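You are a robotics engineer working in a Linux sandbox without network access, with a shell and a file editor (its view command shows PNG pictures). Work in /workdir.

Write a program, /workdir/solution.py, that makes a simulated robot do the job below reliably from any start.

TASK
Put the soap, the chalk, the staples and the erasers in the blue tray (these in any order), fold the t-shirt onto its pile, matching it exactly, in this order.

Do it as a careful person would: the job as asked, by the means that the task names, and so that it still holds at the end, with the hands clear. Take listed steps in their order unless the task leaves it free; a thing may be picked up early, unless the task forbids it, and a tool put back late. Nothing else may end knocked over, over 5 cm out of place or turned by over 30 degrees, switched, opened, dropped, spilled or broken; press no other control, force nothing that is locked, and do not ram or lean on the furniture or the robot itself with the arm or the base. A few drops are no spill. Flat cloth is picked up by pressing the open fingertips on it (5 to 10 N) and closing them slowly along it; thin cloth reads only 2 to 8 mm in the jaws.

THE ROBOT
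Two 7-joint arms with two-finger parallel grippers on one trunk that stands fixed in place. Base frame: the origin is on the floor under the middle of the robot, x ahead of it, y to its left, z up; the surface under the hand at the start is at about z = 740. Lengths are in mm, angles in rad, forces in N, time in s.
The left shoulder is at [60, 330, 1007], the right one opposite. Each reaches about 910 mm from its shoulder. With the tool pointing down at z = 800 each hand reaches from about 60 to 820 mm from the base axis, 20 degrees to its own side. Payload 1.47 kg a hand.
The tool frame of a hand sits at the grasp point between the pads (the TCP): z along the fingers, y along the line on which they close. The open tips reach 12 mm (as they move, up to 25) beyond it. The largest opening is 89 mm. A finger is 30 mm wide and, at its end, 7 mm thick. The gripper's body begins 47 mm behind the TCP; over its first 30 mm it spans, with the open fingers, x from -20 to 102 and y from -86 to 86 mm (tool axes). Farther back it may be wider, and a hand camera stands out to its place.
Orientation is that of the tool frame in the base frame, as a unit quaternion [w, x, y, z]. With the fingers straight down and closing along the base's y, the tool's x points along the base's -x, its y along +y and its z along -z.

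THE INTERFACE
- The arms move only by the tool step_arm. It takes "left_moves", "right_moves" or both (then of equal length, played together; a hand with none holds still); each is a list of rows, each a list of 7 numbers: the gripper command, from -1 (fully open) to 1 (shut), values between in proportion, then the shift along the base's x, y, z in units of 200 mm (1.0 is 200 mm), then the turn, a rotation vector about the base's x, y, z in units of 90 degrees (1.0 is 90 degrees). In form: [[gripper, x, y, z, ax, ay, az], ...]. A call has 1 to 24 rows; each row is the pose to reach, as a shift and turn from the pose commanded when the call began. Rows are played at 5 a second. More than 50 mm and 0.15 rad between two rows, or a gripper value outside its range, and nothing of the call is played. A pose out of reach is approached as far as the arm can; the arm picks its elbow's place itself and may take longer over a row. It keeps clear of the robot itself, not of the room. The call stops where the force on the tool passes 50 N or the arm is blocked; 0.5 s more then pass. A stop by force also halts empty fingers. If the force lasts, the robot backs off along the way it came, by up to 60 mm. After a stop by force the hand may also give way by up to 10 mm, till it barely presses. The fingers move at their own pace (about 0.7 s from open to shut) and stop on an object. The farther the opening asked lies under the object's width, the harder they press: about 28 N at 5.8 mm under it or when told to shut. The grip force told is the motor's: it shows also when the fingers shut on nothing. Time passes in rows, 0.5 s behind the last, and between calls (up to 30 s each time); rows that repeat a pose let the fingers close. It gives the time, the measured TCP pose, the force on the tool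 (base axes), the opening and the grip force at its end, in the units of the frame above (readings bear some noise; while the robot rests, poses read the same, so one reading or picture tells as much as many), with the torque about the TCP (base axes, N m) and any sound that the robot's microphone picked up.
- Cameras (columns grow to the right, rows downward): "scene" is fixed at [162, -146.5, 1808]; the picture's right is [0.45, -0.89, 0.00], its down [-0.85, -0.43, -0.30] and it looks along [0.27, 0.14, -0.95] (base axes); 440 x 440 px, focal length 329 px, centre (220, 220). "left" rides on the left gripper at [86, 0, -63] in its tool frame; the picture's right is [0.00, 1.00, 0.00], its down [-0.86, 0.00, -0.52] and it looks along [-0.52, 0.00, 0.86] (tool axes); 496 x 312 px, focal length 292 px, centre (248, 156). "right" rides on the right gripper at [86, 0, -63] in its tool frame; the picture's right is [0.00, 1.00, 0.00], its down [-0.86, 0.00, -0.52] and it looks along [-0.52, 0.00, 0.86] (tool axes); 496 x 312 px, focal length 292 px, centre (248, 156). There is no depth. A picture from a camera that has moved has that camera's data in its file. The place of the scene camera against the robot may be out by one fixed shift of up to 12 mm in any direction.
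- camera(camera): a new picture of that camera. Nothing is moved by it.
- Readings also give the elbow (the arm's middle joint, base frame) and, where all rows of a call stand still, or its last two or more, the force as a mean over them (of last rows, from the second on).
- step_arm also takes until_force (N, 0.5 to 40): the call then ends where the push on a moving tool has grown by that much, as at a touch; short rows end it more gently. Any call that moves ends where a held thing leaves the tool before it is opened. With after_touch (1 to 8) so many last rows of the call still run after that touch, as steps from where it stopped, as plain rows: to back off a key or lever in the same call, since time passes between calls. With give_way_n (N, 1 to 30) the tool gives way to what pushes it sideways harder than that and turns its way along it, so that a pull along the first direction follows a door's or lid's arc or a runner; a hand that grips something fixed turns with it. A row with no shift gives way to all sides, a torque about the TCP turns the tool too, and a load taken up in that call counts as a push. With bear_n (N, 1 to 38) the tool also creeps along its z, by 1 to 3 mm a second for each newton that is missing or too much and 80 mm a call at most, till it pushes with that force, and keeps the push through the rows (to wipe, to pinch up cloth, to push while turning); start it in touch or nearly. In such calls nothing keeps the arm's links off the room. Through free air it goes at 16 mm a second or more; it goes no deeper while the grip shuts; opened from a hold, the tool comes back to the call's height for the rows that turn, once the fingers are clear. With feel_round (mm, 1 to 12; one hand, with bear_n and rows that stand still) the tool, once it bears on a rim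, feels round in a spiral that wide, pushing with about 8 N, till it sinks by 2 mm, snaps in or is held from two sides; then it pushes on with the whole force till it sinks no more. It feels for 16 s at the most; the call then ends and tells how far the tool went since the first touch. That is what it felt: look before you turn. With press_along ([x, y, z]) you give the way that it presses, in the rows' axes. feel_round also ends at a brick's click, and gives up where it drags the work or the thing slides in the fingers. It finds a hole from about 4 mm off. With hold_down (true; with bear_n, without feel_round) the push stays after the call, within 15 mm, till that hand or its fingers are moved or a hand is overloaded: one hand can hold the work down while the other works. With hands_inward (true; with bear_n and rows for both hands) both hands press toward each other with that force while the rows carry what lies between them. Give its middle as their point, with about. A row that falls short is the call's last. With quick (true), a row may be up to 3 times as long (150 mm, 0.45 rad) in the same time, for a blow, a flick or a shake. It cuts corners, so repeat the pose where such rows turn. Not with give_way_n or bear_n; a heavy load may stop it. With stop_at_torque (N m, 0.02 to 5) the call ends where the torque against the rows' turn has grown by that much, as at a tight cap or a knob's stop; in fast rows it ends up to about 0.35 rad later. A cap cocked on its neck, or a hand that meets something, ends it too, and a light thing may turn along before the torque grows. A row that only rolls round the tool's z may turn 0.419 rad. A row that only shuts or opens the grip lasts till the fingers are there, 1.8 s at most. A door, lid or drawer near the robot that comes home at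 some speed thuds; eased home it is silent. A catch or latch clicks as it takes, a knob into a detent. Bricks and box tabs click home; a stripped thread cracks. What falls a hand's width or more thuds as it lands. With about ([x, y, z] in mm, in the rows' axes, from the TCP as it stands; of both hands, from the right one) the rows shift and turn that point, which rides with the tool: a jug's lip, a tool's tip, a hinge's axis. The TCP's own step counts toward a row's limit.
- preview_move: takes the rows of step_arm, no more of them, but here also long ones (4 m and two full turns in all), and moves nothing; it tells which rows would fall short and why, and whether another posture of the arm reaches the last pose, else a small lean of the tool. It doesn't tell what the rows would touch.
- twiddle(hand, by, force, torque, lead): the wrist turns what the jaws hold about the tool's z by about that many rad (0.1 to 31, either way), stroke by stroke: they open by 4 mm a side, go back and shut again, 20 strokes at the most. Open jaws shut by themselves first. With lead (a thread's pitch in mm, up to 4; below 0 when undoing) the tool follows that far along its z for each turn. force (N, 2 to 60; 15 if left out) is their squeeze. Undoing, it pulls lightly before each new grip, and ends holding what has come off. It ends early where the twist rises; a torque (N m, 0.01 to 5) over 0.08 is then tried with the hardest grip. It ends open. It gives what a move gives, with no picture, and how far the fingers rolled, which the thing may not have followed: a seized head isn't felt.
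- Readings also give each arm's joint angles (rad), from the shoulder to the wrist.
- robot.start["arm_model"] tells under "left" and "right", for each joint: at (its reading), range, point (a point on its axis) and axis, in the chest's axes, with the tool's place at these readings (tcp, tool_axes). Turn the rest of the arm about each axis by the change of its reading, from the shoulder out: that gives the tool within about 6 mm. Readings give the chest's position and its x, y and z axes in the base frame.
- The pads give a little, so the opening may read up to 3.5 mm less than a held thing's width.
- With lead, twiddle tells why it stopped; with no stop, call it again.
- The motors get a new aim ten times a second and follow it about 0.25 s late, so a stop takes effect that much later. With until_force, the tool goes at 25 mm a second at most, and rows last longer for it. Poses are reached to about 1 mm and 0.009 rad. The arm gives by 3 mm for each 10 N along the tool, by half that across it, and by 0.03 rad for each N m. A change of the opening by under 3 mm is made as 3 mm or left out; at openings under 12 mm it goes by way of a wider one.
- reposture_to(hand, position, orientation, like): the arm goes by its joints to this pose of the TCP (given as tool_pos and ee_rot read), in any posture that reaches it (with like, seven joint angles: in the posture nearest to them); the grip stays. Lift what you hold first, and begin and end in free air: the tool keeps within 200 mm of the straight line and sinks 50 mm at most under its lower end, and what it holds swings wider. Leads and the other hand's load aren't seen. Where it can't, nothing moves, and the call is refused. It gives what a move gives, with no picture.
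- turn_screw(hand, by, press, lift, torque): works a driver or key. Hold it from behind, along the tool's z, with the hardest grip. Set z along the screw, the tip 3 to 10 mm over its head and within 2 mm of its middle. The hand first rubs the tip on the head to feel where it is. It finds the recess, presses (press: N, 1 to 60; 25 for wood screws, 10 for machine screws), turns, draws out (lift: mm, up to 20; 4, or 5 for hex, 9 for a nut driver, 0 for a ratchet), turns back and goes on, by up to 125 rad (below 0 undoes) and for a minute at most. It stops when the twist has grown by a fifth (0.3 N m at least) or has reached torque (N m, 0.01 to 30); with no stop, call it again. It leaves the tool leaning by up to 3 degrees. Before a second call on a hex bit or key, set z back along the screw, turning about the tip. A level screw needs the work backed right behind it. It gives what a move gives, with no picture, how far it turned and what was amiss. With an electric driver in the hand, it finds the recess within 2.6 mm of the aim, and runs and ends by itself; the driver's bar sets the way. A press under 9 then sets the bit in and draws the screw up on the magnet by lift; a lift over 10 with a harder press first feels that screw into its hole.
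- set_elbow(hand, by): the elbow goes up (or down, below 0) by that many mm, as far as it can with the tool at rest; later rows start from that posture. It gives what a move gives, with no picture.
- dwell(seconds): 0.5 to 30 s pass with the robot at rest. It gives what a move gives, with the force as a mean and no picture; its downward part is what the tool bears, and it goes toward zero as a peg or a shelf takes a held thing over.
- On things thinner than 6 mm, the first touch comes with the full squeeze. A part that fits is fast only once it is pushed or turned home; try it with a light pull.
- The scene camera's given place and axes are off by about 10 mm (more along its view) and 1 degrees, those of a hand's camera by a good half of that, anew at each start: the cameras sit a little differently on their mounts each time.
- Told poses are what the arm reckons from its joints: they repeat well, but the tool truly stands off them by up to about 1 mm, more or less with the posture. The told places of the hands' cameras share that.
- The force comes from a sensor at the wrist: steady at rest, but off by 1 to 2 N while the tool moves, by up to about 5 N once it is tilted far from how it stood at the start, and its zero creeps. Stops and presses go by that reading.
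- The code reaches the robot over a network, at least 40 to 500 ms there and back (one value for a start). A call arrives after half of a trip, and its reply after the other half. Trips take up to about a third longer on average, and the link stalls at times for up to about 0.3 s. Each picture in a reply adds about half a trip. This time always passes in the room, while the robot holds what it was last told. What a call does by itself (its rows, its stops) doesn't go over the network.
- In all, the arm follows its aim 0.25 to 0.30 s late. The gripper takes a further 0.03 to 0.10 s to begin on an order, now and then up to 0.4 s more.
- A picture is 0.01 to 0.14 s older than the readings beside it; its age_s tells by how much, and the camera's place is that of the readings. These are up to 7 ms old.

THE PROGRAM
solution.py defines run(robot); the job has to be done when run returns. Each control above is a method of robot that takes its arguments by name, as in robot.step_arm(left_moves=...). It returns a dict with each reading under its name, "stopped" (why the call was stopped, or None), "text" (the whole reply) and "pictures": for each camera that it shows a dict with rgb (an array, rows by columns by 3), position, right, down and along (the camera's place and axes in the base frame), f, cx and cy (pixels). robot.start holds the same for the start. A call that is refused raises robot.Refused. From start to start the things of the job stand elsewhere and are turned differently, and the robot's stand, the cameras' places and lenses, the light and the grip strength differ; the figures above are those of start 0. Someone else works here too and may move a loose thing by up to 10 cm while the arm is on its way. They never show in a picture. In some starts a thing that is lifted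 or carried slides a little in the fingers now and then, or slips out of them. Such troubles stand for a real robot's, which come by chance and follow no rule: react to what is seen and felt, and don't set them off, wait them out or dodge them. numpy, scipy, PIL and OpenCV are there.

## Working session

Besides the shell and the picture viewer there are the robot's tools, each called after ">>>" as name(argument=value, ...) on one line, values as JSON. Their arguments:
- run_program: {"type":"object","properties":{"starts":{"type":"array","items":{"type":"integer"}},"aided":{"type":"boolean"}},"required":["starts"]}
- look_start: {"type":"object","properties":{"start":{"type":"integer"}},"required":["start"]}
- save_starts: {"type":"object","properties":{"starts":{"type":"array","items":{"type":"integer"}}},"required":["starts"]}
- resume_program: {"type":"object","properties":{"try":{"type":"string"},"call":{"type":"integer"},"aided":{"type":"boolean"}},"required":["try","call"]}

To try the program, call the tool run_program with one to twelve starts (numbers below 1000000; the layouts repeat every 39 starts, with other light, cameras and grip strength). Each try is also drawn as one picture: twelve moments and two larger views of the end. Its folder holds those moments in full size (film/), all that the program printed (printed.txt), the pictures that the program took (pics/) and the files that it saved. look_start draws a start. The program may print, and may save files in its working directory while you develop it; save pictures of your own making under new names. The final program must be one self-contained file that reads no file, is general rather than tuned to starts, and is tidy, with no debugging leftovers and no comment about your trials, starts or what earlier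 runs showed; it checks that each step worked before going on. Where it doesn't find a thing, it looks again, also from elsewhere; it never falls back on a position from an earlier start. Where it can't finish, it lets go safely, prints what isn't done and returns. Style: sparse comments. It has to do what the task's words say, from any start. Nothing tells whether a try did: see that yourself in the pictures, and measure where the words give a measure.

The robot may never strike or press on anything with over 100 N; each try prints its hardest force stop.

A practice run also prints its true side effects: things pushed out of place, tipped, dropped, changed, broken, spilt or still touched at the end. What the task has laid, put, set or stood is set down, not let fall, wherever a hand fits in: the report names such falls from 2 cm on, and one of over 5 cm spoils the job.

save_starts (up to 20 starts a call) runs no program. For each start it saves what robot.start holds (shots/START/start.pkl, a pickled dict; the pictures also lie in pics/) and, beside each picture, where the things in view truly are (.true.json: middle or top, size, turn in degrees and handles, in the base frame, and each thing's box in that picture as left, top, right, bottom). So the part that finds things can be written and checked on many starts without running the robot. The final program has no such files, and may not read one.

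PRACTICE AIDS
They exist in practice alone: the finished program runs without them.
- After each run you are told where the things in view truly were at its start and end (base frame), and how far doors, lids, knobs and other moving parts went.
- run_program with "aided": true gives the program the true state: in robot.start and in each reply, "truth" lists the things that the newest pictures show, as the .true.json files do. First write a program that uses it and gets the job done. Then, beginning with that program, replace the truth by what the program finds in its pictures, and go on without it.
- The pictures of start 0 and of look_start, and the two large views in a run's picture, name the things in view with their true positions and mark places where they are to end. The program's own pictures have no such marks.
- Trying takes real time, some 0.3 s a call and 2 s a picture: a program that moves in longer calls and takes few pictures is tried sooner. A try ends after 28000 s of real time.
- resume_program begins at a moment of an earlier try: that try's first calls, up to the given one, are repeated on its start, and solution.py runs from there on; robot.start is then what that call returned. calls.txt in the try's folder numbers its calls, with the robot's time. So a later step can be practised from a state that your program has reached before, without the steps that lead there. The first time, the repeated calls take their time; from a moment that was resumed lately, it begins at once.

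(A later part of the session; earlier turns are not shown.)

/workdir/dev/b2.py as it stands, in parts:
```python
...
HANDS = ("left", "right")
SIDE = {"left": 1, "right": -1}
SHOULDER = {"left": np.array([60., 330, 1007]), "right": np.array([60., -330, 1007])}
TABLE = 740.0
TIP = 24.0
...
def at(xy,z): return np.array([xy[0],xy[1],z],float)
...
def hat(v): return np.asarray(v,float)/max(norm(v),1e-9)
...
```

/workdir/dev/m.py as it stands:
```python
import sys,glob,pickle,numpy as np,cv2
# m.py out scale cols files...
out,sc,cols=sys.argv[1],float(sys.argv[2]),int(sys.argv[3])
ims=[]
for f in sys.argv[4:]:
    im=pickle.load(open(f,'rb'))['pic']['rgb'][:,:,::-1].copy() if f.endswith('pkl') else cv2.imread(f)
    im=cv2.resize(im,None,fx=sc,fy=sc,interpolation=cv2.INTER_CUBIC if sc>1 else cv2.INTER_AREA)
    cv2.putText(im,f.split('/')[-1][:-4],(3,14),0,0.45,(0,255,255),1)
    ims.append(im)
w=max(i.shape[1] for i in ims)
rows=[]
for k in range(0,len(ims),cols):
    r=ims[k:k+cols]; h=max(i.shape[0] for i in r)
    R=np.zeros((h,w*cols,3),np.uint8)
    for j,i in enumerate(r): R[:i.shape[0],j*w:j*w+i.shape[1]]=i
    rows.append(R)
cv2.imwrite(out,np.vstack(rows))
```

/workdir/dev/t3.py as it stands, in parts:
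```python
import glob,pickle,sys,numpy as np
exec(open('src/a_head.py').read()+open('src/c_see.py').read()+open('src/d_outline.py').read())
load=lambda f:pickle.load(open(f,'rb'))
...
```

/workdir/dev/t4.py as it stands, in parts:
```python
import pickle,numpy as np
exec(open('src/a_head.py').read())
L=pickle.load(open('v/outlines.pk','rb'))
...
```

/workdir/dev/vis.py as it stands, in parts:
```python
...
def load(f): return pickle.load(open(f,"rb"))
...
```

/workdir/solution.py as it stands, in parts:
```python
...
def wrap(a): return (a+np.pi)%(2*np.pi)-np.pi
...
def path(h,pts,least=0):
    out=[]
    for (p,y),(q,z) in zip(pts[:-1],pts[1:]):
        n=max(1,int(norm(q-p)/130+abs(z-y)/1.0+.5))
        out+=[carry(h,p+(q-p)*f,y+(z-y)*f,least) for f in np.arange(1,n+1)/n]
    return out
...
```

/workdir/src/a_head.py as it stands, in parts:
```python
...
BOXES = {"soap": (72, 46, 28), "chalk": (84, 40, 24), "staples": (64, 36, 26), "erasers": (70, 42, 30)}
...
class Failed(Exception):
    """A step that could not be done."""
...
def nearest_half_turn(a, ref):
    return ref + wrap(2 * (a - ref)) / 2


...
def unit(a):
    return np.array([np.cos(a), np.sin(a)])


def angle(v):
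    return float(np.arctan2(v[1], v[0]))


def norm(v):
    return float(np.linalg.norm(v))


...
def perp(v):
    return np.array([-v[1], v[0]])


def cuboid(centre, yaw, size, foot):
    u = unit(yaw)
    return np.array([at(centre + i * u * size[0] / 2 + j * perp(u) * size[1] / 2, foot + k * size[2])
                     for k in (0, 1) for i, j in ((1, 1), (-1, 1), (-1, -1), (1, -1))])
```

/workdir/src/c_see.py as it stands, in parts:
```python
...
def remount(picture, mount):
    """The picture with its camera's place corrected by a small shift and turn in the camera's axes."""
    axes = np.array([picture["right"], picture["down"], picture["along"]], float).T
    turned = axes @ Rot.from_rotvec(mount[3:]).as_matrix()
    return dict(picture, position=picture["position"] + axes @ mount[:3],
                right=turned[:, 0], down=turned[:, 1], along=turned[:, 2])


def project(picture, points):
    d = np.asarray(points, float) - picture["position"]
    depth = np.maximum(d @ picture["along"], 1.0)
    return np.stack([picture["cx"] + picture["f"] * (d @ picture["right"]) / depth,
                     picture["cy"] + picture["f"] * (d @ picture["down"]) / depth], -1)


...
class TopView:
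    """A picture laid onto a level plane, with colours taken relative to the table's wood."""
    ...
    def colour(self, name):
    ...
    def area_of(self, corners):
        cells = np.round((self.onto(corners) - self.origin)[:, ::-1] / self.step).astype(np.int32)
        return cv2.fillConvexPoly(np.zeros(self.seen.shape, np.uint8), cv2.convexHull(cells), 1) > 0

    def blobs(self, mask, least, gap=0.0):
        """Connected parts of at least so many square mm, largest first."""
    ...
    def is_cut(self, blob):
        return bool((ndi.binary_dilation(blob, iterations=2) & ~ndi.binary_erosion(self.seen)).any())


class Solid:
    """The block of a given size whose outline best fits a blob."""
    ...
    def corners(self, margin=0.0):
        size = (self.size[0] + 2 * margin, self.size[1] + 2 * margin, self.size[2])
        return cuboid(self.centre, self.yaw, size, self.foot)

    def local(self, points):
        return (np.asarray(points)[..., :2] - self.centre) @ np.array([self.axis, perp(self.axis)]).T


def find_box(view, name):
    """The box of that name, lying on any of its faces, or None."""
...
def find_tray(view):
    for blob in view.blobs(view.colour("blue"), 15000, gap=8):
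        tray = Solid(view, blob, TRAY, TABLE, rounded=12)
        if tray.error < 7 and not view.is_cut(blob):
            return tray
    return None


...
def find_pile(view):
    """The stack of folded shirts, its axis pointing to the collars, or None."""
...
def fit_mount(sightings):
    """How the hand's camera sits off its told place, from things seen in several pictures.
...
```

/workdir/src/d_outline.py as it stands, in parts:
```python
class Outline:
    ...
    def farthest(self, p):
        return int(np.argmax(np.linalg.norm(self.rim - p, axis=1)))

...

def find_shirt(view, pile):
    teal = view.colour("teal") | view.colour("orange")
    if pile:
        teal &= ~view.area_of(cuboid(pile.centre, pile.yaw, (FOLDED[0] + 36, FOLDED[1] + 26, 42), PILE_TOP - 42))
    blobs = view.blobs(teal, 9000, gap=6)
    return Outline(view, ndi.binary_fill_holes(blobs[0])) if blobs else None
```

```bash
cd /workdir; python3 - <<'E'
import pickle,numpy as np
s=pickle.load(open('shots/0/start.pkl','rb')); m=s['arm_model']['left']
print(list(m.keys()) if isinstance(m,dict) else type(m))
J=m['joints'] if 'joints' in m else m
print([j['range'] for j in J] if isinstance(J,list) else J)
E
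cat > src/b_arms.py <<'E'
# ---------------------------------------------------------------- moving

def bearing(hand, p):
    return angle(np.asarray(p[:2]) - SHOULDER[hand][:2])


def radius(hand, p):
    return norm(np.asarray(p[:2]) - SHOULDER[hand][:2])


def orient(yaw, tilt=0.0, toward=None):
    """Fingers down, camera on the side yaw, then the fingertips swung by tilt toward a heading."""
    axis = at(perp(unit(yaw if toward is None else toward)), 0)
    return Rot.from_rotvec(-tilt * axis) * Rot.from_euler("z", yaw) * Rot.from_quat([1, 0, 0, 0])


def in_reach(hand, tip, turn):
    z = turn.apply([0, 0, 1.0])
    wrist = np.asarray(tip) - (247 + TIP) * z - SHOULDER[hand]
    along = wrist @ z
    return np.hypot(along, norm(wrist - along * z) - 76) < WRIST_REACH


def upright(hand, tip, yaw):
    """The pose at tip that leans no more than the arm's reach demands."""
    for tilt in np.arange(0, 1.2, 0.02):
        turn = orient(yaw, tilt, bearing(hand, tip))
        if in_reach(hand, tip, turn):
            break
    return np.array(tip, float), turn


def level_grasp(hand, tip, yaw, freedom):
    """The yaw and tilt nearest to the wish at which both fingertips meet the table, or None."""
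    options = []
    for change in np.arange(-freedom, freedom + 0.01, 0.1):
        outward = np.cos(yaw + change - bearing(hand, tip)) > 0
        for tilt in np.arange(0, 0.8, 0.04) if outward else -np.arange(0, 0.4, 0.04):
            if in_reach(hand, tip, orient(yaw + change, tilt)):
                options.append((abs(change) + 1.2 * abs(tilt), yaw + change, tilt))
                break
    return min(options)[1:] if options else None


def subdivide(keys, steps):
    """Rows between the keys, so that no entry changes by more than its step."""
    keys = np.array(keys, float)
    rows = []
    for a, b in zip(keys[:-1], keys[1:]):
        n = max(1, int(np.ceil(np.max(abs(b - a) / steps))))
        rows += [a + (b - a) * k / n for k in range(1, n + 1)]
    return rows


class Arms:
    """Moves the hands through waypoints (fingertip, orientation, opening); None keeps the former value."""

    def __init__(self, robot):
        self.robot, self.state = robot, robot.start
        self.gap = {hand: 89.0 for hand in HANDS}
        self.sync()

    def sync(self):
        self.tcp = {h: np.array(self.state[h + "_tool_pos"], float) for h in HANDS}
        self.turn = {h: Rot.from_quat(np.roll(self.state[h + "_ee_rot"], -1)) for h in HANDS}

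    def tip(self, hand):
        return self.tcp[hand] + self.turn[hand].apply([0, 0, TIP])

    def opening(self, hand):
        return self.state[hand + "_opening"]

    def go(self, routes, step=46.0, pause=0, **options):
        """Tells whether the whole way was played."""
        now = {h: (self.tip(h), self.turn[h], self.gap[h]) for h in routes}
        rows = {h: [] for h in routes}
        for k in range(max(map(len, routes.values()))):
            goal, n = {}, 1
            for h, route in routes.items():
                wish = tuple(route[min(k, len(route) - 1)]) + (None,) * 2
                goal[h] = tuple(old if new is None else new for old, new in zip(now[h], wish))
                swing = (goal[h][1] * now[h][1].inv()).magnitude()
                n = max(n, int(np.ceil((norm(goal[h][0] - now[h][0]) + TIP * swing) / step)), int(np.ceil(swing / 0.145)))
            for h in routes:
                (p, start, _), (q, end, gap) = now[h], goal[h]
                for f in np.arange(1, n + 1) / n:
                    turn = Rot.from_rotvec((end * start.inv()).as_rotvec() * f) * start
                    rows[h].append((p + f * (q - p) - turn.apply([0, 0, TIP]), turn, gap))
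            now = goal
        return self.play({h: r + r[-1:] * pause for h, r in rows.items()}, options)

    def play(self, rows, options):
        for first in range(0, max(map(len, rows.values())), 24):
            moves = {}
            for h in rows:
                part = rows[h][first:first + 24]
                moves[h + "_moves"] = [[float(v) for v in (np.clip(1 - gap / 44.5, -1, 1), *(p - self.tcp[h]) / 200,
                                                           *(turn * self.turn[h].inv()).as_rotvec() / (np.pi / 2))]
                                       for p, turn, gap in part]
                self.tcp[h], self.turn[h], self.gap[h] = part[-1]
            try:
                self.state = self.robot.step_arm(**moves, **options)
                cut_short = self.state["stopped"] or "out of reach" in self.state["text"]
            except self.robot.Refused:
                cut_short = True
            if cut_short or options:
                self.sync()
            if cut_short:
                return False
        return True

    def grip(self, hands, gap, **options):
        return self.go({h: [(None, None, gap)] for h in hands}, **options)

    def rise(self, hands, z):
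        low = [h for h in hands if self.tip(h)[2] < z - 5]
        return not low or self.go({h: [(at(self.tip(h), z),)] for h in low})

    def reposture(self, hand, tip, turn):
        try:
            self.state = self.robot.reposture_to(
                hand=hand, position=[float(v) for v in tip - turn.apply([0, 0, TIP])],
                orientation=[float(v) for v in np.roll(turn.as_quat(), 1)], like=EASY_POSTURE)
        except self.robot.Refused:
            return False
        self.sync()
        return not self.state["stopped"]

    def is_cramped(self, hand):
        joints = self.state[hand + "_joint angles"]
        return abs(joints[2]) > 1.1 or abs(joints[4]) > 1.4 or joints[5] < 0.3

    def picture(self, hand):
        return self.robot.camera(camera=hand)["pictures"][hand]


E
cat > src/e_bench.py <<'E'
# ---------------------------------------------------------------- the workplace

PARK = {"left": (np.array([400.0, 450, 1000]), orient(0, 0.1)),
        "right": (np.array([400.0, -330, 1000]), orient(0.2, 0.1))}
CAMERA = np.array([86.0, 0, -63 - TIP])  # from the fingertips, in the tool's axes
CAMERA_TILT = 0.544


class Bench:
    """The arms, their cameras and where the tray, the pile and the table's edge are."""

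    def __init__(self, robot):
        self.arms = Arms(robot)
        self.mount = {hand: np.zeros(6) for hand in HANDS}
        self.tray = self.pile = self.edge = None

    def picture(self, hand):
        return remount(self.arms.picture(hand), self.mount[hand])

    def park(self, hand):
        self.arms.rise([hand], 860)
        self.settle({hand: PARK[hand]})

    def settle(self, poses):
        """Brings empty hands to poses in free air, in an easy posture."""
        arms = self.arms
        routes = {h: [(at(arms.tip(h), max(arms.tip(h)[2], 840)),), (*pose, 89)] for h, pose in poses.items()}
        arrived = arms.go(routes)
        for h, pose in poses.items():
            if arms.is_cramped(h) or not arrived:
                arms.rise([h], 950)
                arms.reposture(h, *pose)
        if not arrived:
            arms.grip(poses, 89)

    def look_down(self, xy, z=1320, yaw=0.0):
        """A picture straight down from the left hand, with the right one out of the way."""
        turn = orient(yaw, CAMERA_TILT)
        eye = at(xy, z)
        while not in_reach("left", eye - turn.apply(CAMERA), turn):
            eye += 10 * hat(SHOULDER["left"] - eye)
        self.settle({"left": (eye - turn.apply(CAMERA), turn), "right": PARK["right"]})
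        return self.picture("left")

    @staticmethod
    def overview(picture):
        return TopView(picture, (520, 220), (400, 680), z=TABLE + 15, step=1.5)

    def survey(self):
        for hand, y in (("left", 250), ("right", -250)):
            self.arms.reposture(hand, np.array([450.0, y, 1030]), orient(0, 0.3))
        first = self.look_down((450, 220), 1330)
        view = self.overview(first)
        boxes = [box.centre for box in (find_box(view, name) for name in BOXES) if box]
        x, y = np.mean(boxes, axis=0) if boxes else (380, 220)
        pictures = [first,
                    self.look_down((x + 50, y - 20), 1280, np.pi / 2),
                    self.look_down((x + 110, y + 340), 1220),
                    self.look_down((x + 110, y - 260), 1250),
                    self.look_down((x + 50, y), 1200, -np.pi / 2)]
        sightings = []
        for picture in pictures:
            view = self.overview(picture)
            for name in BOXES:
                box = find_box(view, name)
                if box:
                    sightings.append((name, picture, at(box.centre, TABLE + box.size[2] / 2)))
        if sightings:
            self.mount["left"] = fit_mount(sightings)
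        views = [self.overview(remount(picture, self.mount["left"])) for picture in pictures]
        self.edge = min(map(find_table_edge, views))
        self.pile = find_pile(views[2]) or self.search(find_pile, (x + 150, y + 350))
        self.tray = find_tray(views[3]) or self.search(find_tray, (x + 150, y - 300))

    def search(self, find, xy, z=1280):
        """Looks for a thing from above xy, then from places around it."""
        for shift in ((0, 0), (-80, 0), (0, 150), (0, -150), (120, 0)):
            thing = find(self.overview(self.look_down(np.add(xy, shift), z)))
            if thing:
                return thing
        return None


E
cat > src/f_boxes.py <<'E'
# ---------------------------------------------------------------- the boxes

CARRY_HEIGHT = TABLE + 48
FINGER_ROOM = 17.0


def in_tray(tray, box):
    return bool((abs(tray.local(box.corners())) < np.array(TRAY[:2]) / 2 + 2).all())


def free_slot(tray, box, others):
    """The nearest place in the tray where the box fits crosswise, with room for the fingers."""
    rims = [np.linspace(c[k], c[(k + 1) % 4], 12) for c in (tray.local(o.corners()) for o in others) for k in range(4)]
    taken = np.vstack(rims) if rims else np.full((1, 2), 1e4)
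    half = np.array([box.size[1], box.size[0]]) / 2
    inner = np.array(TRAY[:2]) / 2 - 3
    slots = []
    for a in np.arange(-110, 111, 2.0):
        for b in (0, -12, 12, -22, 22):
            walls = inner - np.abs([a, b]) - half + [0, 10]
            room = min(walls.min(), (abs(taken - [a, b]) - half + [0, 8]).max(1).min())
            slots.append((-min(room, FINGER_ROOM), a + abs(b), a, b))
    lack, _, a, b = min(slots)
    if -lack < 9:
        raise Failed("no room is left in the tray")
    return tray.centre + a * tray.axis + b * perp(tray.axis)


def box_grasp(hand, box, slot, tray):
    """Yaws for taking and setting down, and one tilt with which both are in reach, or None."""
    across = -SIDE[hand] * np.pi / 2
    take, put = nearest_half_turn(box.yaw, across), nearest_half_turn(tray.yaw + np.pi / 2, across)
    for tilt in np.arange(0, 0.5, 0.05):
        if all(in_reach(hand, at(xy, TABLE + 5), orient(yaw, tilt)) for xy, yaw in ((box.centre, take), (slot, put))):
            return take, put, tilt
    return None


def close_look(bench, hand, name, around):
    return find_box(TopView(bench.picture(hand), around, 220, z=TABLE + 15, step=1.0), name)


def take_box(bench, hand, name, box, slot):
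    """Grips the box, following it if it is moved meanwhile. Returns it as last seen, or None."""
    arms = bench.arms
    for _ in range(5):
        grasp = box_grasp(hand, box, slot, bench.tray)
        if not grasp:
            return None
        yaw, _, tilt = grasp
        turn = orient(yaw, tilt)
        goal = at(box.centre, TABLE + 7 + 15 * np.sin(tilt))
        if not arms.go({hand: [(goal - turn.apply([0, 0, 100]), turn, 89)]}):
            return None
        seen = close_look(bench, hand, name, box.centre)
        if not seen:
            arms.go({hand: [(at(box.centre, TABLE + 240), orient(yaw, 0.15))]})
            box = close_look(bench, hand, name, box.centre)
            if not box:
                return None
            continue
        moved, box = norm(seen.centre - box.centre) > 25 or abs(np.sin(seen.yaw - box.yaw)) > 0.3, seen
        if moved:
            continue
        turn = orient(nearest_half_turn(box.yaw, yaw), tilt)
        goal = at(box.centre, goal[2])
        arms.go({hand: [(goal - turn.apply([0, 0, box.size[2] + 8]), turn, box.size[1] + 30)]})
        if arms.go({hand: [(goal,)]}, until_force=8):
            arms.grip([hand], 0)
            if abs(arms.opening(hand) - box.size[1]) < 6:
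                return box
            arms.grip([hand], max(box.size[1], arms.opening(hand)) + 20)
        arms.rise([hand], TABLE + 100)
    return None


def set_down(arms, hand, z, width):
    arms.go({hand: [(at(arms.tip(hand), z),)]}, until_force=5)
    arms.grip([hand], width + 10)
    arms.rise([hand], TABLE + 110)


def stow_box(bench, name, box, others):
    """Carries one box, low over the table, into the tray. Returns where it was left there, or None."""
    arms, tray = bench.arms, bench.tray
    slot = free_slot(tray, box, others)
    grasps = {h: box_grasp(h, box, slot, tray) for h in HANDS}
    able = [h for h in HANDS if grasps[h]]
    if not able:
        raise Failed(f"the {name} is out of reach")
    hand = min(able, key=lambda h: grasps[h][2] + max(radius(h, box.centre), radius(h, slot)) / 1000)
    bench.park("left" if hand == "right" else "right")
    arms.go({hand: [upright(hand, at((arms.tip(hand)[:2] + box.centre) / 2, 940), grasps[hand][0] / 2)]})
    box = take_box(bench, hand, name, box, slot)
    if not box:
        arms.rise([hand], TABLE + 150)
        return None
    start, take = arms.tip(hand), arms.turn[hand]
    _, yaw, tilt = box_grasp(hand, box, slot, tray) or grasps[hand]
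    z = CARRY_HEIGHT + start[2] - TABLE - 7
    corner = (start[0], min(start[1], slot[1] + 130))
    carried = arms.go({hand: [(at(start, z),), (at(corner, z),), (at(slot, z), orient(yaw, tilt))]})
    if arms.opening(hand) < box.size[1] - 8:
        arms.rise([hand], TABLE + 150)
        return None
    view = TopView(bench.picture(hand), slot, 150, z=TABLE + 4, step=1.0)
    if not carried or (view.colour("wood") & view.area_of(tray.corners(-12)[:4])).sum() > 600:
        arms.go({hand: [(at(corner, z), take), (at(start, z),)]})
        set_down(arms, hand, start[2] - 2, box.size[1])
        return None
    set_down(arms, hand, start[2] + 1, box.size[1])
    box.centre, box.yaw = slot, yaw
    return box


def look_for_boxes(bench):
    tray = bench.tray
    row = np.array([bench.edge + 190, tray.centre[1]])
    boxes = {}
    for shift in ((0, 110), (0, 380), (-90, 60), (-90, 330), (150, 200), (0, 560)):
        view = bench.overview(bench.look_down(row + shift, 1300))
        bench.tray = find_tray(view) or bench.tray
        boxes.update({name: find_box(view, name) for name in BOXES if not boxes.get(name)})
        if all(boxes.values()):
            break
    return {name: box for name, box in boxes.items() if box}


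def stow_boxes(bench):
    """Returns the names of the boxes that are not seen in the tray in the end."""
    for attempt in range(9):
        boxes = look_for_boxes(bench)
        stowed = {name: box for name, box in boxes.items() if in_tray(bench.tray, box)}
        if len(stowed) == len(boxes) or attempt == 8:
            break
        for name in sorted(set(boxes) - set(stowed), key=lambda n: -boxes[n].centre[1]):
            placed = stow_box(bench, name, boxes[name], list(stowed.values()))
            if not placed:
                break
            stowed[name] = placed
    return [name for name in BOXES if name not in stowed]


E
```

```text
['at', 'range', 'point', 'axis', 'slides', 'tcp', 'tool_axes']
{'at': [0.69132, -0.26285, -0.24504, 2.03732, -0.06423, 1.35961, -2.67419], 'range': [[-3.05433, 3.05433], [-2.02458, 2.05949], [-3.05433, 3.05433], [-0.05236, 3.15905], [-3.05433, 3.05433], [-1.65806, 3.10669], [-3.05433, 3.05433]], 'point': [[60.0, 330.0, 0.0], [60.0, 330.0, 0.0], [1.3, 378.5, 282.9], [47.3, 357.0, 296.2], [363.0, 203.1, 300.1], [363.0, 203.1, 300.1], [430.8, 168.8, 203.2]], 'axis': [[0.0, 0.0, -1.0], [0.6375, 0.7704, 0.0], [0.2002, -0.1657, -0.9656], [0.438, 0.8967, -0.0631], [-0.8728, 0.441, 0.2092], [0.451, 0.8925, -0.0003], [-0.0003, 0.0005, 1.0]], 'slides': [False, False, False, False, False, False, False], 'tcp': [430.9, 168.7, 53.4], 'tool_axes': [[-1.0, 0.0004, -0.0003], [0.0004, 1.0, -0.0005], [0.0003, -0.0005, -1.0]]}
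```

```bash
cd /workdir; python3 - <<'E'
s=open('src/d_outline.py').read()
s=s.replace('''

def find_shirt''','''
    def frame(self, origin, up):
        """The cloth's points as distances along up and to the left of it."""
        return ((self.points - origin) @ np.array([up, perp(up)]).T).T

    def end_of(self, origin, way):
        """The last point of cloth on the line through origin."""
        along, aside = self.frame(origin, way)
        on_line = abs(aside) < 6
        if not on_line.any():
            raise Failed("the shirt does not lie where it was laid")
        return origin + way * along[on_line].max()

    def collar(self):
        """The rim index of the middle of the neck's notch, and how unlike a notch it is."""
        rim = self.rim @ [1, 1j]
        i, k = np.arange(len(rim))[:, None], np.arange(21, 33)

        def on(j):
            return rim[j % len(rim)]

        a, b = on(i - k), on(i + k)
        chord = (b - a) / abs(b - a)
        traits = [(abs(b - a) - 103) / 6]
        traits += [(((on(i + j * k // 2) - a) / chord).imag - depth) / 2.5 for j, depth in ((-1, 8.5), (0, 11.5), (1, 8.5))]
        for n in (8, 30):
            traits += [(np.angle((on(i + k + n) - b) / chord) - 0.52) / 0.15, (np.angle((a - on(i - k - n)) / chord) + 0.52) / 0.15]
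        unlike = np.sqrt(np.mean(np.square(traits), axis=0)).min(1)
        return int(unlike.argmin()), float(unlike.min())


def find_shirt''')
open('src/d_outline.py','w').write(s)
E
cat > src/g_hold.py <<'E'
# ---------------------------------------------------------------- handling cloth

def work_centre(bench):
    """The middle of the free table between the tray and the pile."""
    right = bench.tray.corners()[:, 1].max()
    left = bench.pile.corners()[:, 1].min()
    return np.array([max(bench.edge, 260) + 250, (left + right) / 2])


def look_at_shirt(bench):
    home = work_centre(bench)
    centre, shirt = home, None
    for z, shift in ((1320, (-60, -200)), (1380, (-60, 200)), (1380, (150, 0))):
        view = TopView(bench.look_down(centre, z), centre, 420)
        seen = find_shirt(view, bench.pile)
        if seen and not view.is_cut(seen.cloth):
            return seen
        shirt = seen or shirt
        centre = (seen.points.min(0) + seen.points.max(0)) / 2 - [40, 0] if seen else home + shift
    if not shirt:
        raise Failed("the t-shirt is not to be seen")
    return shirt


def is_free(bench, xy, yaw, width):
    """Whether open fingers can come down on the table here."""
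    pads = cuboid(xy, yaw, (30, width + 16, 0), TABLE)
    pads = np.vstack([pads[:4], (pads[:4] + np.roll(pads[:4], 1, 0)) / 2])
    clear = [(abs(thing.local(pads)) - np.array(thing.size[:2]) / 2).max(1).min() > margin
             for thing, margin in ((bench.tray, 6), (bench.pile, 12))]
    return all(clear) and pads[:, 0].min() > bench.edge - 8


def pinch(bench, grasps, width, force=7, z=TABLE + 6):
    """Presses the open fingertips on the cloth and shuts them. A grasp is (xy, yaw, tilt)."""
    arms, routes = bench.arms, {}
    for hand, (xy, yaw, tilt) in grasps.items():
        turn, goal, now = orient(yaw, tilt), at(xy, z + 15 * abs(np.sin(tilt))), arms.tip(hand)
        halfway = upright(hand, at((now[:2] + xy) / 2, max(900, (now[2] + 820) / 2)), yaw / 2)
        routes[hand] = [halfway, (goal - turn.apply([0, 0, 70]), turn, width), (goal,)]
    if arms.go(routes):
        arms.grip(grasps, 0, bear_n=force)
        if holds(arms, grasps):
            return True
    let_go(arms, grasps)
    return False


def holds(arms, hands):
    return all(arms.opening(hand) > 0.9 for hand in hands)


def let_go(arms, hands, gap=28, away=(0, 0)):
    """Opens low over the table and draws the fingers off the cloth."""
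    high = [h for h in hands if arms.tip(h)[2] > PILE_TOP + 60]
    if high and holds(arms, high[:1]) | holds(arms, high[-1:]):
        arms.go({h: [upright(h, at(arms.tip(h), PILE_TOP + 40), angle(arms.turn[h].apply([1, 0, 0])))] for h in high})
    arms.grip(hands, gap)
    arms.go({h: [(arms.tip(h) + at(away, 25),), (arms.tip(h) + at(away, 75),)] for h in hands})


def carry_one(arms, keys, **options):
    """Moves the left hand through keys (x, y, z, yaw)."""
    route = [upright("left", key[:3], key[3]) for key in subdivide(keys, [130, 130, 130, 0.8])]
    return arms.go({"left": route}, **options) and holds(arms, ["left"])


class Span:
    """Cloth held between both hands. Its pose is (x, y, z, line, length), line from the right hand to the left."""

    def __init__(self, bench, grasps):
        self.arms = bench.arms
        left, right = grasps["left"][0], grasps["right"][0]
        line = np.pi / 2 + wrap(angle(left - right) - np.pi / 2)
        self.twist = {h: grasps[h][1] - line for h in HANDS}
        self.pose = np.array([*(left + right) / 2, TABLE + 6, line, norm(left - right)])

    @classmethod
    def take(cls, bench, pairs, last_line, width=44, freedom=1.0):
        """Pinches the best of the (left, right) pairs of spots; a spot is (xy, the way the fingers close)."""
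        plans = []
        for pair in pairs:
            line = np.pi / 2 + wrap(angle(pair[0][0] - pair[1][0]) - np.pi / 2)
            length = norm(pair[0][0] - pair[1][0])
            if not -0.9 < line < 3.2:
                continue
            options = {h: cls.grasps(bench, h, spot, line, last_line, width, freedom) for h, spot in zip(HANDS, pair)}
            for cost_l, inward_l, left in options["left"]:
                for cost_r, inward_r, right in options["right"]:
                    crowding = (inward_l + inward_r) * 105 + 90 - length
                    if crowding < 20:
                        cost = cost_l + cost_r + 0.3 * abs(line - 1.7) + max(crowding + 60, 0) / 100
                        plans.append((cost, {"left": left, "right": right}))
        if not plans:
            return None
        grasps = min(plans, key=lambda plan: plan[0])[1]
        return cls(bench, grasps) if pinch(bench, grasps, width) else None

    @staticmethod
    def grasps(bench, hand, spot, line, last_line, width, freedom):
        """The ways to pinch a spot, as (cost, how far the camera points at the other hand, grasp)."""
        xy, closing = spot
        ways = []
        for quarter in (-1, 1):
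            wish = bearing(hand, xy) + wrap(angle(closing) + quarter * np.pi / 2 - bearing(hand, xy))
            grasp = level_grasp(hand, at(xy, TABLE + 5), wish, freedom)
            if not grasp or not is_free(bench, xy, grasp[0], width):
                continue
            yaw, tilt = grasp
            roll = max(abs(yaw - bearing(hand, xy)), abs(yaw + last_line - line - bearing(hand, work_centre(bench))))
            if roll < 2.5:
                cost = abs(yaw - wish) + 1.2 * abs(tilt) + 0.15 * roll ** 2
                ways.append((cost, max(-SIDE[hand] * np.cos(yaw - line), 0), (xy, yaw, tilt)))
        return ways

    def carry(self, keys, **options):
        rows = subdivide([self.pose, *keys], [120, 120, 120, 0.4, 200])
        routes = {h: [upright(h, at(row[:2] + SIDE[h] * unit(row[3]) * row[4] / 2, row[2]), self.twist[h] + row[3])
                      for row in rows] for h in HANDS}
        self.pose = rows[-1]
        done = self.arms.go(routes, **options)
        return (done or "until_force" in options) and holds(self.arms, HANDS)

    def tighten(self, most):
        """Moves the hands apart until the cloth pulls."""
        held = self.carry([[*self.pose[:4], most]], until_force=3)
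        self.pose[4] = norm(self.arms.tip("left") - self.arms.tip("right"))
        return held

    def hang_and_lay(self, start, end, lines, drop, length):
        """Lifts the cloth clear, then trails it from start to end, so that it comes to lie smooth."""
        here, way = self.pose, hat(end - start)
        top, slack = TABLE + drop + 35, min(length, here[4]) - 5
        lifted = [[*(here[:2] + start) / 2, (TABLE + top) / 2 + 45, (here[3] + lines[0]) / 2, slack],
                  [*start, top, lines[0], slack]]
        done = self.carry(lifted, pause=1) and self.tighten(length)
        taut = self.pose[4]
        laid = [[*start + 30 * way, top - 55, lines[0], taut],
                [*end - 100 * way, TABLE + 55, lines[1], taut],
                [*end, TABLE + 14, lines[1], taut]]
        done = done and self.carry(laid, step=40)
        let_go(self.arms, HANDS, away=10 * way)
        return done


E
cat > src/h_spread.py <<'E'
# ---------------------------------------------------------------- spreading the shirt

DIAGONAL = 455  # a hem corner is at least this far from the opposite sleeve
SHIRT_LENGTH = 400
NEAREST_HOLD = 270


def rim_spot(shirt, i, inset=15):
    i %= len(shirt.rim)
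    return shirt.rim[i] - inset * shirt.normal[i], shirt.normal[i]


def tip_spot(shirt, i, inset=15):
    tip = shirt.rim[i]
    way = hat(tip - shirt.rim[np.linalg.norm(shirt.rim - tip, axis=1) < 60].mean(0))
    return tip - inset * way, way


def farthest_lay(bench, near, heading, length, limit):
    """The farthest point on a ray at which both hands still reach, holding a span across it."""
    across = nearest_half_turn(heading + np.pi / 2, np.pi / 2)
    point = np.array(near, float)
    while point[0] < bench.edge + 540 and all(radius(h, point + SIDE[h] * unit(across) * length / 2) < limit for h in HANDS):
        point += 5 * unit(heading)
    return point


def draw_out(bench, shirt, tip):
    """Hangs the shirt from one tip and trails it across the table. Returns where that tip was laid."""
    arms, centre = bench.arms, work_centre(bench)
    for i in np.argsort(np.linalg.norm(shirt.rim - shirt.rim[tip], axis=1))[::10]:
        xy, way = tip_spot(shirt, i)
        grasp = level_grasp("left", at(xy, TABLE + 5), nearest_half_turn(angle(way) + np.pi / 2, bearing("left", xy)), 1.5)
        if grasp and is_free(bench, xy, grasp[0], 44):
            break
    else:
        raise Failed("the t-shirt is out of reach")
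    if not pinch(bench, {"left": (xy, *grasp)}, 44):
        return None
    start, end = centre + [-200, -130], centre + [250, 170]
    way, yaw = hat(end - start), grasp[0]
    hung = carry_one(arms, [[*arms.tip("left"), yaw], [*(xy + start) / 2, 1050, yaw], [*start, 1290, 0]], pause=2)
    laid = hung and carry_one(arms, [[*start, 1290, 0], [*start + 40 * way, 1220, 0],
                                     [*end - 90 * way, TABLE + 70, 0], [*end, TABLE + 20, 0]])
    let_go(arms, ["left"], gap=40)
    return end if laid else None


def lay_by_diagonal(bench, shirt, attempt):
    """What hangs lowest from one corner is the opposite corner; laid by both, the shirt shows its collar."""
    ends = np.array([shirt.rim @ unit(a) for a in np.arange(12) * np.pi / 6]).argmax(1)
    ends = ends[np.argsort(-np.linalg.norm(shirt.rim[ends] - shirt.centre, axis=1))]
    low = int(ends[0 if attempt < 2 else 3 * attempt % 8])
    for _ in range(3):
        laid = draw_out(bench, shirt, low)
        shirt = look_at_shirt(bench)
        held = shirt.farthest(shirt.centre) if laid is None else int(np.argmax(shirt.rim @ hat(laid - shirt.centre)))
        low = held if laid is None else shirt.farthest(shirt.rim[held])
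        length = norm(shirt.rim[low] - shirt.rim[held])
        if length > DIAGONAL:
            break
    if length < DIAGONAL - 40:
        return
    spots = tip_spot(shirt, held), tip_spot(shirt, low)
    span = Span.take(bench, [spots, spots[::-1]], 2.0, freedom=1.5)
    if span:
        end = work_centre(bench) + [55, 0]
        start = np.array([max(end[0] - 310, NEAREST_HOLD), end[1] - 70])
        span.hang_and_lay(start, end, (1.65, 2.05), 260, length - 10)


def lay_lengthwise(bench, spots, length, away):
    """Lays the shirt held by two spots of one end, that end away from the robot or toward it."""
    centre = work_centre(bench)
    slant = -0.15 if away else -0.35
    line = slant + np.pi / 2
    span = Span.take(bench, [spots, spots[::-1]], line)
    if not span:
        return None
    near_x = NEAREST_HOLD + (0 if away else max(bench.edge - 190, 40))
    near = np.array([near_x, centre[1] + (near_x - centre[0] - 40) * np.tan(slant)])
    far = farthest_lay(bench, near, slant, length, 835 if away else 855)
    start, end = (near, far) if away else (far, near)
    return hat(end - start) if span.hang_and_lay(start, end, (line, line), SHIRT_LENGTH, length) else None


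def hem_spots(shirt, down):
    """Two spots just inside the corners at the end of the shirt that points along down."""
    corners = [shirt.rim[np.argmax(shirt.rim @ (down + 0.8 * s * perp(down)))] for s in (1, -1)]
    if not 215 < norm(corners[0] - corners[1]) < 335:
        return None
    across = hat(corners[1] - corners[0])
    out = perp(across) * np.sign(perp(across) @ down)
    return tuple((shirt.end_of(corner + 26 * s * across - 40 * out, out) - 15 * out, out) for corner, s in zip(corners, (1, -1)))


class Body:
    """The middle line of a shirt that lies open and face up: from the hem, by up, to the neck."""

    def __init__(self, shirt):
        sun, up = shirt.mark
        i, self.collar_error = shirt.collar()
        neck = shirt.rim[i]
        if self.collar_error > 2.0 or hat(neck - sun) @ up < 0.8:
            self.collar_error, neck = np.inf, shirt.end_of(sun, up)
        for _ in range(3):
            along, aside = shirt.frame(neck, up)
            bands = [aside[abs(along + d) < 8] for d in (250, 290, 330)]
            bands = [b for b in bands if len(b)] or [aside]
            middle = np.median([(b.min() + b.max()) / 2 for b in bands])
            up = hat(290 * up - middle * perp(up))
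        self.width = np.median([np.ptp(b) for b in bands])
        self.neck, self.up, self.hem = neck, up, shirt.end_of(neck, -up)
        self.length = norm(self.neck - self.hem)
        self.sun_aside = (sun - neck) @ perp(up)

    def is_flat(self):
        return 265 < self.width < 335 and self.length > 350 and abs(self.sun_aside) < 30


def spread(bench):
    """Returns the outline and the body of the shirt, lying open and face up."""
    failures = 0
    for _ in range(12):
        shirt = look_at_shirt(bench)
        i, unlike = shirt.collar()
        down = None
        if unlike < 1.7 and shirt.area > 55000:
            down = lay_lengthwise(bench, (rim_spot(shirt, i + 50), rim_spot(shirt, i - 50)), 205, away=True)
            if down is not None:
                shirt = look_at_shirt(bench)
                spots = hem_spots(shirt, -down)
                if spots and lay_lengthwise(bench, spots, 265, away=not shirt.face_up) is not None:
                    shirt = look_at_shirt(bench)
                    body = shirt.mark and Body(shirt)
                    if body and body.is_flat():
                        return shirt, body
                continue
            shirt = look_at_shirt(bench)
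        lay_by_diagonal(bench, shirt, failures)
        failures += 1
    raise Failed("the t-shirt would not lie flat")


E
cat > src/i_fold.py <<'E'
# ---------------------------------------------------------------- folding

HALF_WIDTH = 95
TUNE = dict(line=40, half=60, lift=150)


def line_spots(shirt, through, way, inset=18):
    """The spots at both ends of a fold line: ahead on it, then behind."""
    return tuple((shirt.end_of(through, s * way) - s * inset * way, perp(way)) for s in (1, -1))


def fold_far_side(bench, shirt, body):
    """Hangs the shirt from one fold line and lays it with that side and its sleeve underneath."""
    middle = (body.neck + body.hem) / 2
    pairs = [line_spots(shirt, middle - HALF_WIDTH * perp(way), way) for way in (body.up, -body.up)]
    span = Span.take(bench, pairs, np.pi / 2, TUNE["line"], freedom=0.3)
    if not span:
        return False
    end = work_centre(bench) + [max(bench.edge, 300) + 350 - work_centre(bench)[0], 0]
    start = np.array([max(end[0] - 420, NEAREST_HOLD), end[1]])
    return span.hang_and_lay(start, end, (np.pi / 2, np.pi / 2), 325, span.pose[4] + 20)


def straight_edge(shirt, outward):
    """A point on the long edge that faces outward, and the way along it, to the left."""
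    rim = shirt.rim[shirt.normal @ outward > 0.85]
    across, along = rim @ outward, rim @ perp(outward)
    fit = least_squares(lambda q: q[0] + q[1] * (along - along.mean()) - across, [np.median(across), 0.0],
                        loss="soft_l1", f_scale=2.0).x
    return fit[0] * outward + along.mean() * perp(outward), hat(perp(outward) + fit[1] * outward)


def fold_near_side(bench, shirt):
    """Stands the middle panel up on the first fold and lays it back over the second side."""
    edge, way = straight_edge(shirt, np.array([1.0, 0]))
    inward = -perp(way)
    panel = 2 * HALF_WIDTH - 4
    span = Span.take(bench, [line_spots(shirt, edge - panel * inward, way)], angle(way), TUNE["line"], freedom=0.3)
    if not span:
        return False
    base, line, length = span.pose[:2], span.pose[3], span.pose[4]
    reach = TUNE["lift"]

    def key(forward, height):
        return [*base + forward * inward, TABLE + height, line, length]

    done = span.carry([key(reach * (1 - np.cos(a)), 6 + reach * np.sin(a)) for a in (0.4, 0.8, 1.2, 1.45)], step=35)
    done = done and span.tighten(length + 15)
    length = span.pose[4]
    done = done and span.carry([key(0.45 * reach, 50), key(0, 14)], step=25)
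    let_go(bench.arms, HANDS, away=-10 * inward)
    return done


def stack(bench, shirt):
    """Lifts the strip by its middle, so that it folds in half, and lays it on the pile."""
    arms = bench.arms
    edge, way = straight_edge(shirt, np.array([1.0, 0]))
    other, back = straight_edge(shirt, np.array([-1.0, 0]))
    up = hat(way - back)
    up *= np.sign(up @ shirt.mark[1])
    middle = (edge + other) / 2
    xy = middle + up * (np.percentile(shirt.frame(middle, up)[0], 99.8) - FOLDED[0] - 8)
    yaw = nearest_half_turn(angle(up) + np.pi / 2, 0)
    bench.pile = pile = bench.search(find_pile, bench.pile.centre - [40, 0], 1200) or bench.pile
    if not pinch(bench, {"left": (xy, yaw, 0)}, TUNE["half"], force=8, z=TABLE + 12):
        return False
    last_yaw = yaw + wrap(pile.yaw - angle(up))
    near = pile.centre - pile.axis * (FOLDED[0] / 2 - TUNE["half"] / 2 + 5)

    def key(forward, height):
        return [*near + forward * pile.axis, PILE_TOP + height, last_yaw]

    done = carry_one(arms, [[*arms.tip("left"), yaw], [*xy + 15 * up, PILE_TOP + 235, yaw]], step=30, pause=2)
    done = done and carry_one(arms, [[*arms.tip("left"), yaw], key(235, 235)], step=35, pause=3)
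    done = done and carry_one(arms, [key(235, 235), key(215, 195), key(60, 45), key(0, 16)], step=22)
    let_go(arms, ["left"], gap=34, away=-10 * pile.axis)
    return done


E
cat > dev/run1.py <<'E'
def run(robot):
    bench = Bench(robot); instrument(bench)
    k=int(abs(robot.start["left_tool_pos"][0]*10))
    TUNE.update(line=(36,48)[k%2],half=(50,74)[k//2%2]); log(TUNE)
    try:
        bench.survey(); log("mount",bench.mount["left"].round(3),"edge",bench.edge,"pile",bench.pile.centre,bench.pile.yaw,"tray",bench.tray.centre,bench.tray.yaw)
        log("missing",stow_boxes(bench))
        shirt,body=spread(bench); log(vars(body))
        if fold_far_side(bench,shirt,body):
            if fold_near_side(bench,look_at_shirt(bench)):
                stack(bench,look_at_shirt(bench))
                bench.look_down(bench.pile.centre,1200)
                A=bench.arms; P=bench.pile
                A.go({"left":[(at(P.centre-[0,300],900),orient(1.57,1.2))]}); A.picture("left")
                for a,b in ((-80,0),(-80,60),(-80,-60),(0,0)):
                    q=P.centre+a*P.axis+b*perp(P.axis)
                    A.go({"left":[(at(q,870),orient(0),0)]}); A.go({"left":[(at(q,795),)]},until_force=10); log("pat",A.tip("left")); A.rise(["left"],870)
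                bench.look_down(bench.pile.centre,1200)
    except Exception:
        import traceback; log(traceback.format_exc())
E
cat > dev/instr.py <<'E'
import time,pickle,sys
T0=time.time(); DEV={}
def log(*a):
    with open("log.txt","a") as f: print("[%.0f|%.0f]"%(time.time()-T0,DEV["a"].state["time"] if DEV else 0),*a,file=f)
def instrument(bench):
    A=bench.arms; DEV.update(a=A,n=0,tag="survey"); G=globals(); robot=A.robot
    np.set_printoptions(precision=2,suppress=True)
    def picture(hand):
        r=robot.camera(camera=hand); p=r["pictures"][hand]; DEV["n"]+=1
        pickle.dump({"pic":remount(p,bench.mount[hand]),"raw":p,"truth":r.get("truth"),"pile":bench.pile and (bench.pile.centre,bench.pile.yaw)},open("s%03d_%s_%s.pkl"%(DEV["n"],hand,DEV["tag"]),"wb"))
        for x in r.get("truth") or []:
            if x["name"]=="teal t-shirt" and DEV["tag"] in("far","near","stack"): log("  truth",x["corners"],x["top_z"],x["neck"])
        return p
    A.picture=picture
    def status(): return " ".join("%s:%s F%s o%s"%(h[0],np.round(A.tip(h)).astype(int).tolist(),A.state[h+"_contact_force"],A.opening(h)) for h in HANDS if A.gap[h]<5)
    play=A.play
    def played(rows,options):
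        ok=play(rows,options)
        if not ok and not ("until_force" in options and "reach" not in A.state["text"] and len(rows)==2): log("  STOP",A.state["stopped"],[l[:160] for l in A.state["text"].split("\n") if "reach" in l],[(h[0],np.round(A.tip(h)).tolist(),A.state[h+"_joint angles"]) for h in rows])
        if "bear_n" in options or ("until_force" in options and len(rows)==2): log("  ",list(options)[0][:4],status())
        return ok
    A.play=played
    def wrapf(name,tag):
        f=G[name]
        def g(*a,**k):
            t=tag(*a,**k) if callable(tag) else tag
            old=DEV["tag"]; 
            if name!="lay_by_diagonal": DEV["tag"]=t
            r=f(*a,**k); DEV["tag"]=t; log(t,"->",r if not hasattr(r,"centre") else r.centre); return r
        G[name]=g
    for name,tag in dict(stow_box=lambda b,n,*a:n,draw_out="long",lay_by_diagonal="diag",lay_lengthwise=lambda b,s,l,away:("shoulders" if l<230 else "hemaway" if away else "hemto"),fold_far_side="far",fold_near_side="near",stack="stack").items():
        if name in G: wrapf(name,tag)
E
cat > dev/build.sh <<'E'
cd /workdir; cat src/[a-i]_*.py dev/instr.py $1 > solution.py; python3 -m py_compile solution.py
E
sh dev/build.sh dev/run1.py; python3 dev/m.py v/c.png 1.3 3 shots/{0,9,19}/pics/*scene.png
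```

```text
(no output)
```

View /workdir/v/c.png

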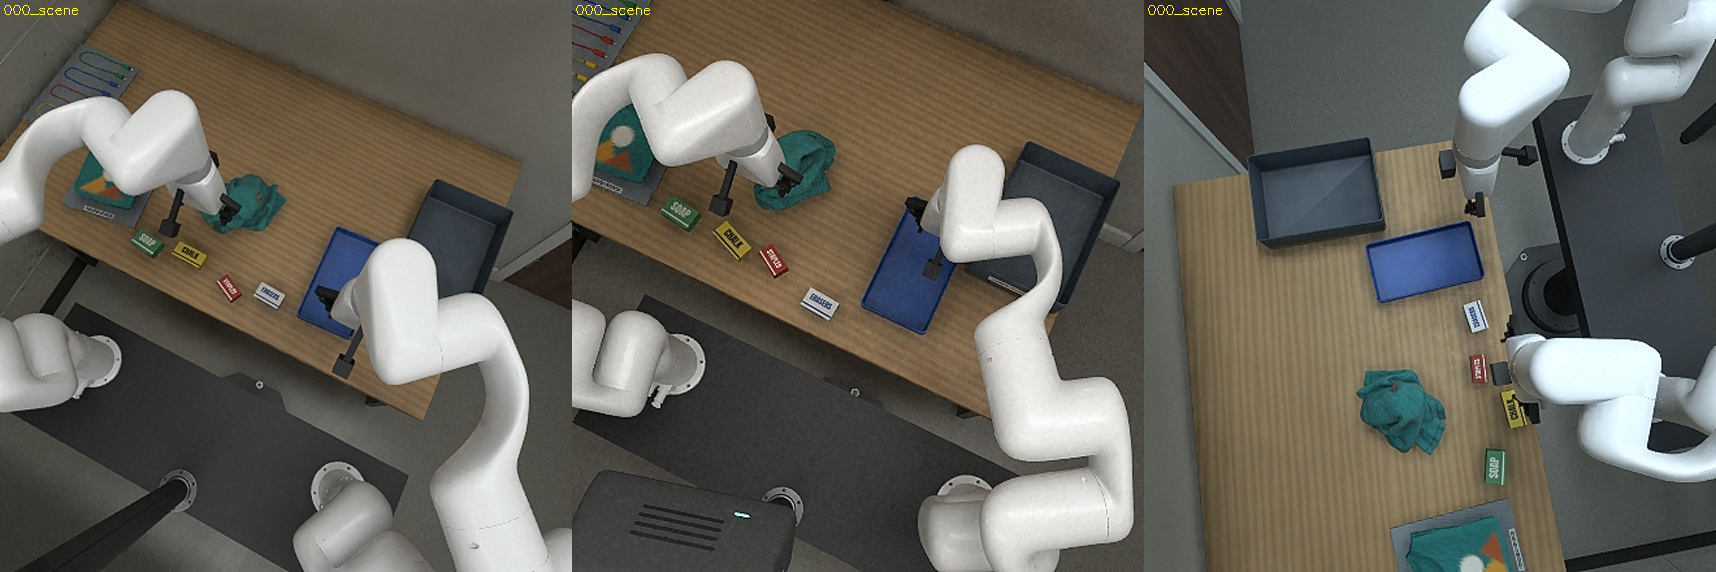

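```bash
cd /workdir; cat > dev/mock.py <<'E'
import pickle,glob,os,sys,numpy as np
from scipy.spatial.transform import Rotation as Rot
class Mock:
    class Refused(Exception): pass
    def __init__(s,start):
        s.start=s.st=pickle.load(open(f'/workdir/shots/{start}/start.pkl','rb')); s.q=[]; s.hold=3; s.worst=0
    def camera(s,camera):
        f=s.q.pop(0) if len(s.q)>1 else s.q[0]
        d=pickle.load(open(glob.glob('/workdir/runs/'+f)[0],'rb')); return {"pictures":{camera:d.get('raw',d['pic'])}}
    def reposture_to(s,hand,position,orientation,like=None):
        s.st=dict(s.st,stopped=None); s.st[hand+'_tool_pos']=position; s.st[hand+'_ee_rot']=orientation; s.st[hand+'_joint angles']=like; return s.st
    def dwell(s,seconds): return s.st
    def step_arm(s,**k):
        st=dict(s.st,stopped=None,text='')
        for h in('left','right'):
            r=k.get(h+'_moves')
            if r is None: continue
            r=np.array(r); assert len(r)<=24; P=np.vstack([[0,0,0],r[:,1:4]*200]); R=Rot.from_rotvec(np.vstack([[0,0,0],r[:,4:]*np.pi/2]))
            assert np.linalg.norm(np.diff(P,axis=0),axis=1).max()<=50 and (R[1:]*R[:-1].inv()).magnitude().max()<=.15
            R0=Rot.from_quat(np.roll(st[h+'_ee_rot'],-1))
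            for p,q in zip(P,R):
                z=(q*R0).apply([0,0,1.]); w=np.array(st[h+'_tool_pos'])+p-247*z-[60,330 if h=='left' else -330,1007]; a=w@z; d=np.hypot(a,np.linalg.norm(w-a*z)-76)
                if d>645 or np.hypot(*w[:2])<130: print('REACH',h,(np.array(st[h+'_tool_pos'])+p).round(),round(d),round(np.hypot(*w[:2]))); break
            st[h+'_tool_pos']=list(np.array(st[h+'_tool_pos'])+P[-1]); st[h+'_ee_rot']=list(np.roll((R[-1]*R0).as_quat(),1)); st[h+'_opening']=max((1-r[-1,0])*44.5,s.hold); st['time']+=.5+.2*len(r)
        s.st=st; return st
E
cat > dev/t5.py <<'E'
import sys,os; sys.path.insert(0,'/workdir/dev'); from mock import *
os.makedirs('/tmp/m',exist_ok=True); os.chdir('/tmp/m'); open('log.txt','w')
exec(open('/workdir/solution.py').read())
r=Mock(18); b=Bench(r); instrument(b); p='009_start18/s0%02d*'
r.q=[p%1,p%2,p%2,p%1,p%3,p%1]; b.survey(); print(b.edge,b.pile.centre,b.tray.centre)
bx=look_for_boxes(b); st=[]
for n,i,w in(('soap',4,46),('chalk',7,40),('staples',6,36),('erasers',5,42)):
    r.q=[p%i]; r.hold=w; x=stow_box(b,n,bx[n],st); st+=[x] if x else []
r.hold=3; r.q=[p%8,p%10,p%11,p%12,p%13,'009_start14/s013*']
s,body=spread(b); print(vars(body)); fold_far_side(b,s,body); fold_near_side(b,look_at_shirt(b)); s=look_at_shirt(b); r.q=[p%2]; stack(b,s)
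print(open('log.txt').read())
E
python3 dev/t5.py 2>&1 | cut -c1-220
```

```text
236.0333460035032 [452.24 536.35] [ 493.46 -119.18]
Traceback (most recent call last):
  File "/workdir/dev/t5.py", line 8, in <module>
    r.q=[p%i]; r.hold=w; x=stow_box(b,n,bx[n],st); st+=[x] if x else []
                                        ~~^^^
KeyError: 'erasers'
```

```bash
cd /workdir; cat > dev/t6.py <<'E'
import glob,pickle,sys,numpy as np
exec(open('src/a_head.py').read()+open('src/c_see.py').read())
load=lambda f:pickle.load(open(f,'rb')); ims=[]; N=0; bad=0
for f in sorted(glob.glob(sys.argv[1])):
    d=load(f); p=d['pic']; T={t['name']:t for t in d['truth'] or []}
    close=p['position'][2]<1100
    v=TopView(p,p['position'][:2],280,z=755,step=1) if close else TopView(p,(520,220),(400,680),z=755,step=1.5)
    for n in BOXES:
        b=find_box(v,n); t=T.get(n)
        vis=t and not v.is_cut(v.area_of(cuboid(np.array(t['centre'][:2]),np.radians(t['yaw']),np.add(t['size'],(14,14,0)),740))) and v.area_of(cuboid(np.array(t['centre'][:2]),0,t['size'],740)).any()
        if b and (not t or norm(b.centre-t['centre'][:2])>16): print('FALSE',f,n,b.centre.round(),round(b.error,1),t and t['centre'])
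        N+=bool(vis)
        if vis and not b:
            bad+=1; c=t['centre']; w=TopView(p,c,70,z=755,step=1); i=np.arange(140)-70
            uv=project(p,np.dstack([w.xy,np.full((140,140),755)])).astype(np.float32); im=cv2.remap(p['rgb'][:,:,::-1],uv,None,1)
            m=w.colour('white' if n=='erasers' else n); B=w.blobs(m,500,14)
            s='%.1f %.3f'%(Solid(w,B[0],BOXES[n],740).error,(w.blue[ndi.binary_fill_holes(B[0])]>.42).mean()) if B else ''
            im=np.hstack([im,np.dstack([m*255]*3).astype(np.uint8)]); cv2.putText(im,f.split('start')[1][:8]+' '+s,(2,12),0,.42,(0,255,255)); ims.append(im)
print(N,bad); ims=ims[:36]; ims+=[np.zeros((140,280,3),np.uint8)]*(-len(ims)%6)
if ims: cv2.imwrite('v/c.png',np.vstack([np.hstack(ims[i:i+6]) for i in range(0,len(ims),6)]))
E
python3 dev/t6.py 'runs/009_start*/s00[1-9]*.pkl'
```

```text
FALSE runs/009_start6/s008_left_heap.pkl chalk [ 476. -119.] 2.8 [472.0, -136.0, 756.0]
FALSE runs/009_start6/s009_left_long.pkl chalk [ 475. -119.] 2.9 [472.0, -136.0, 756.0]
175 5
```

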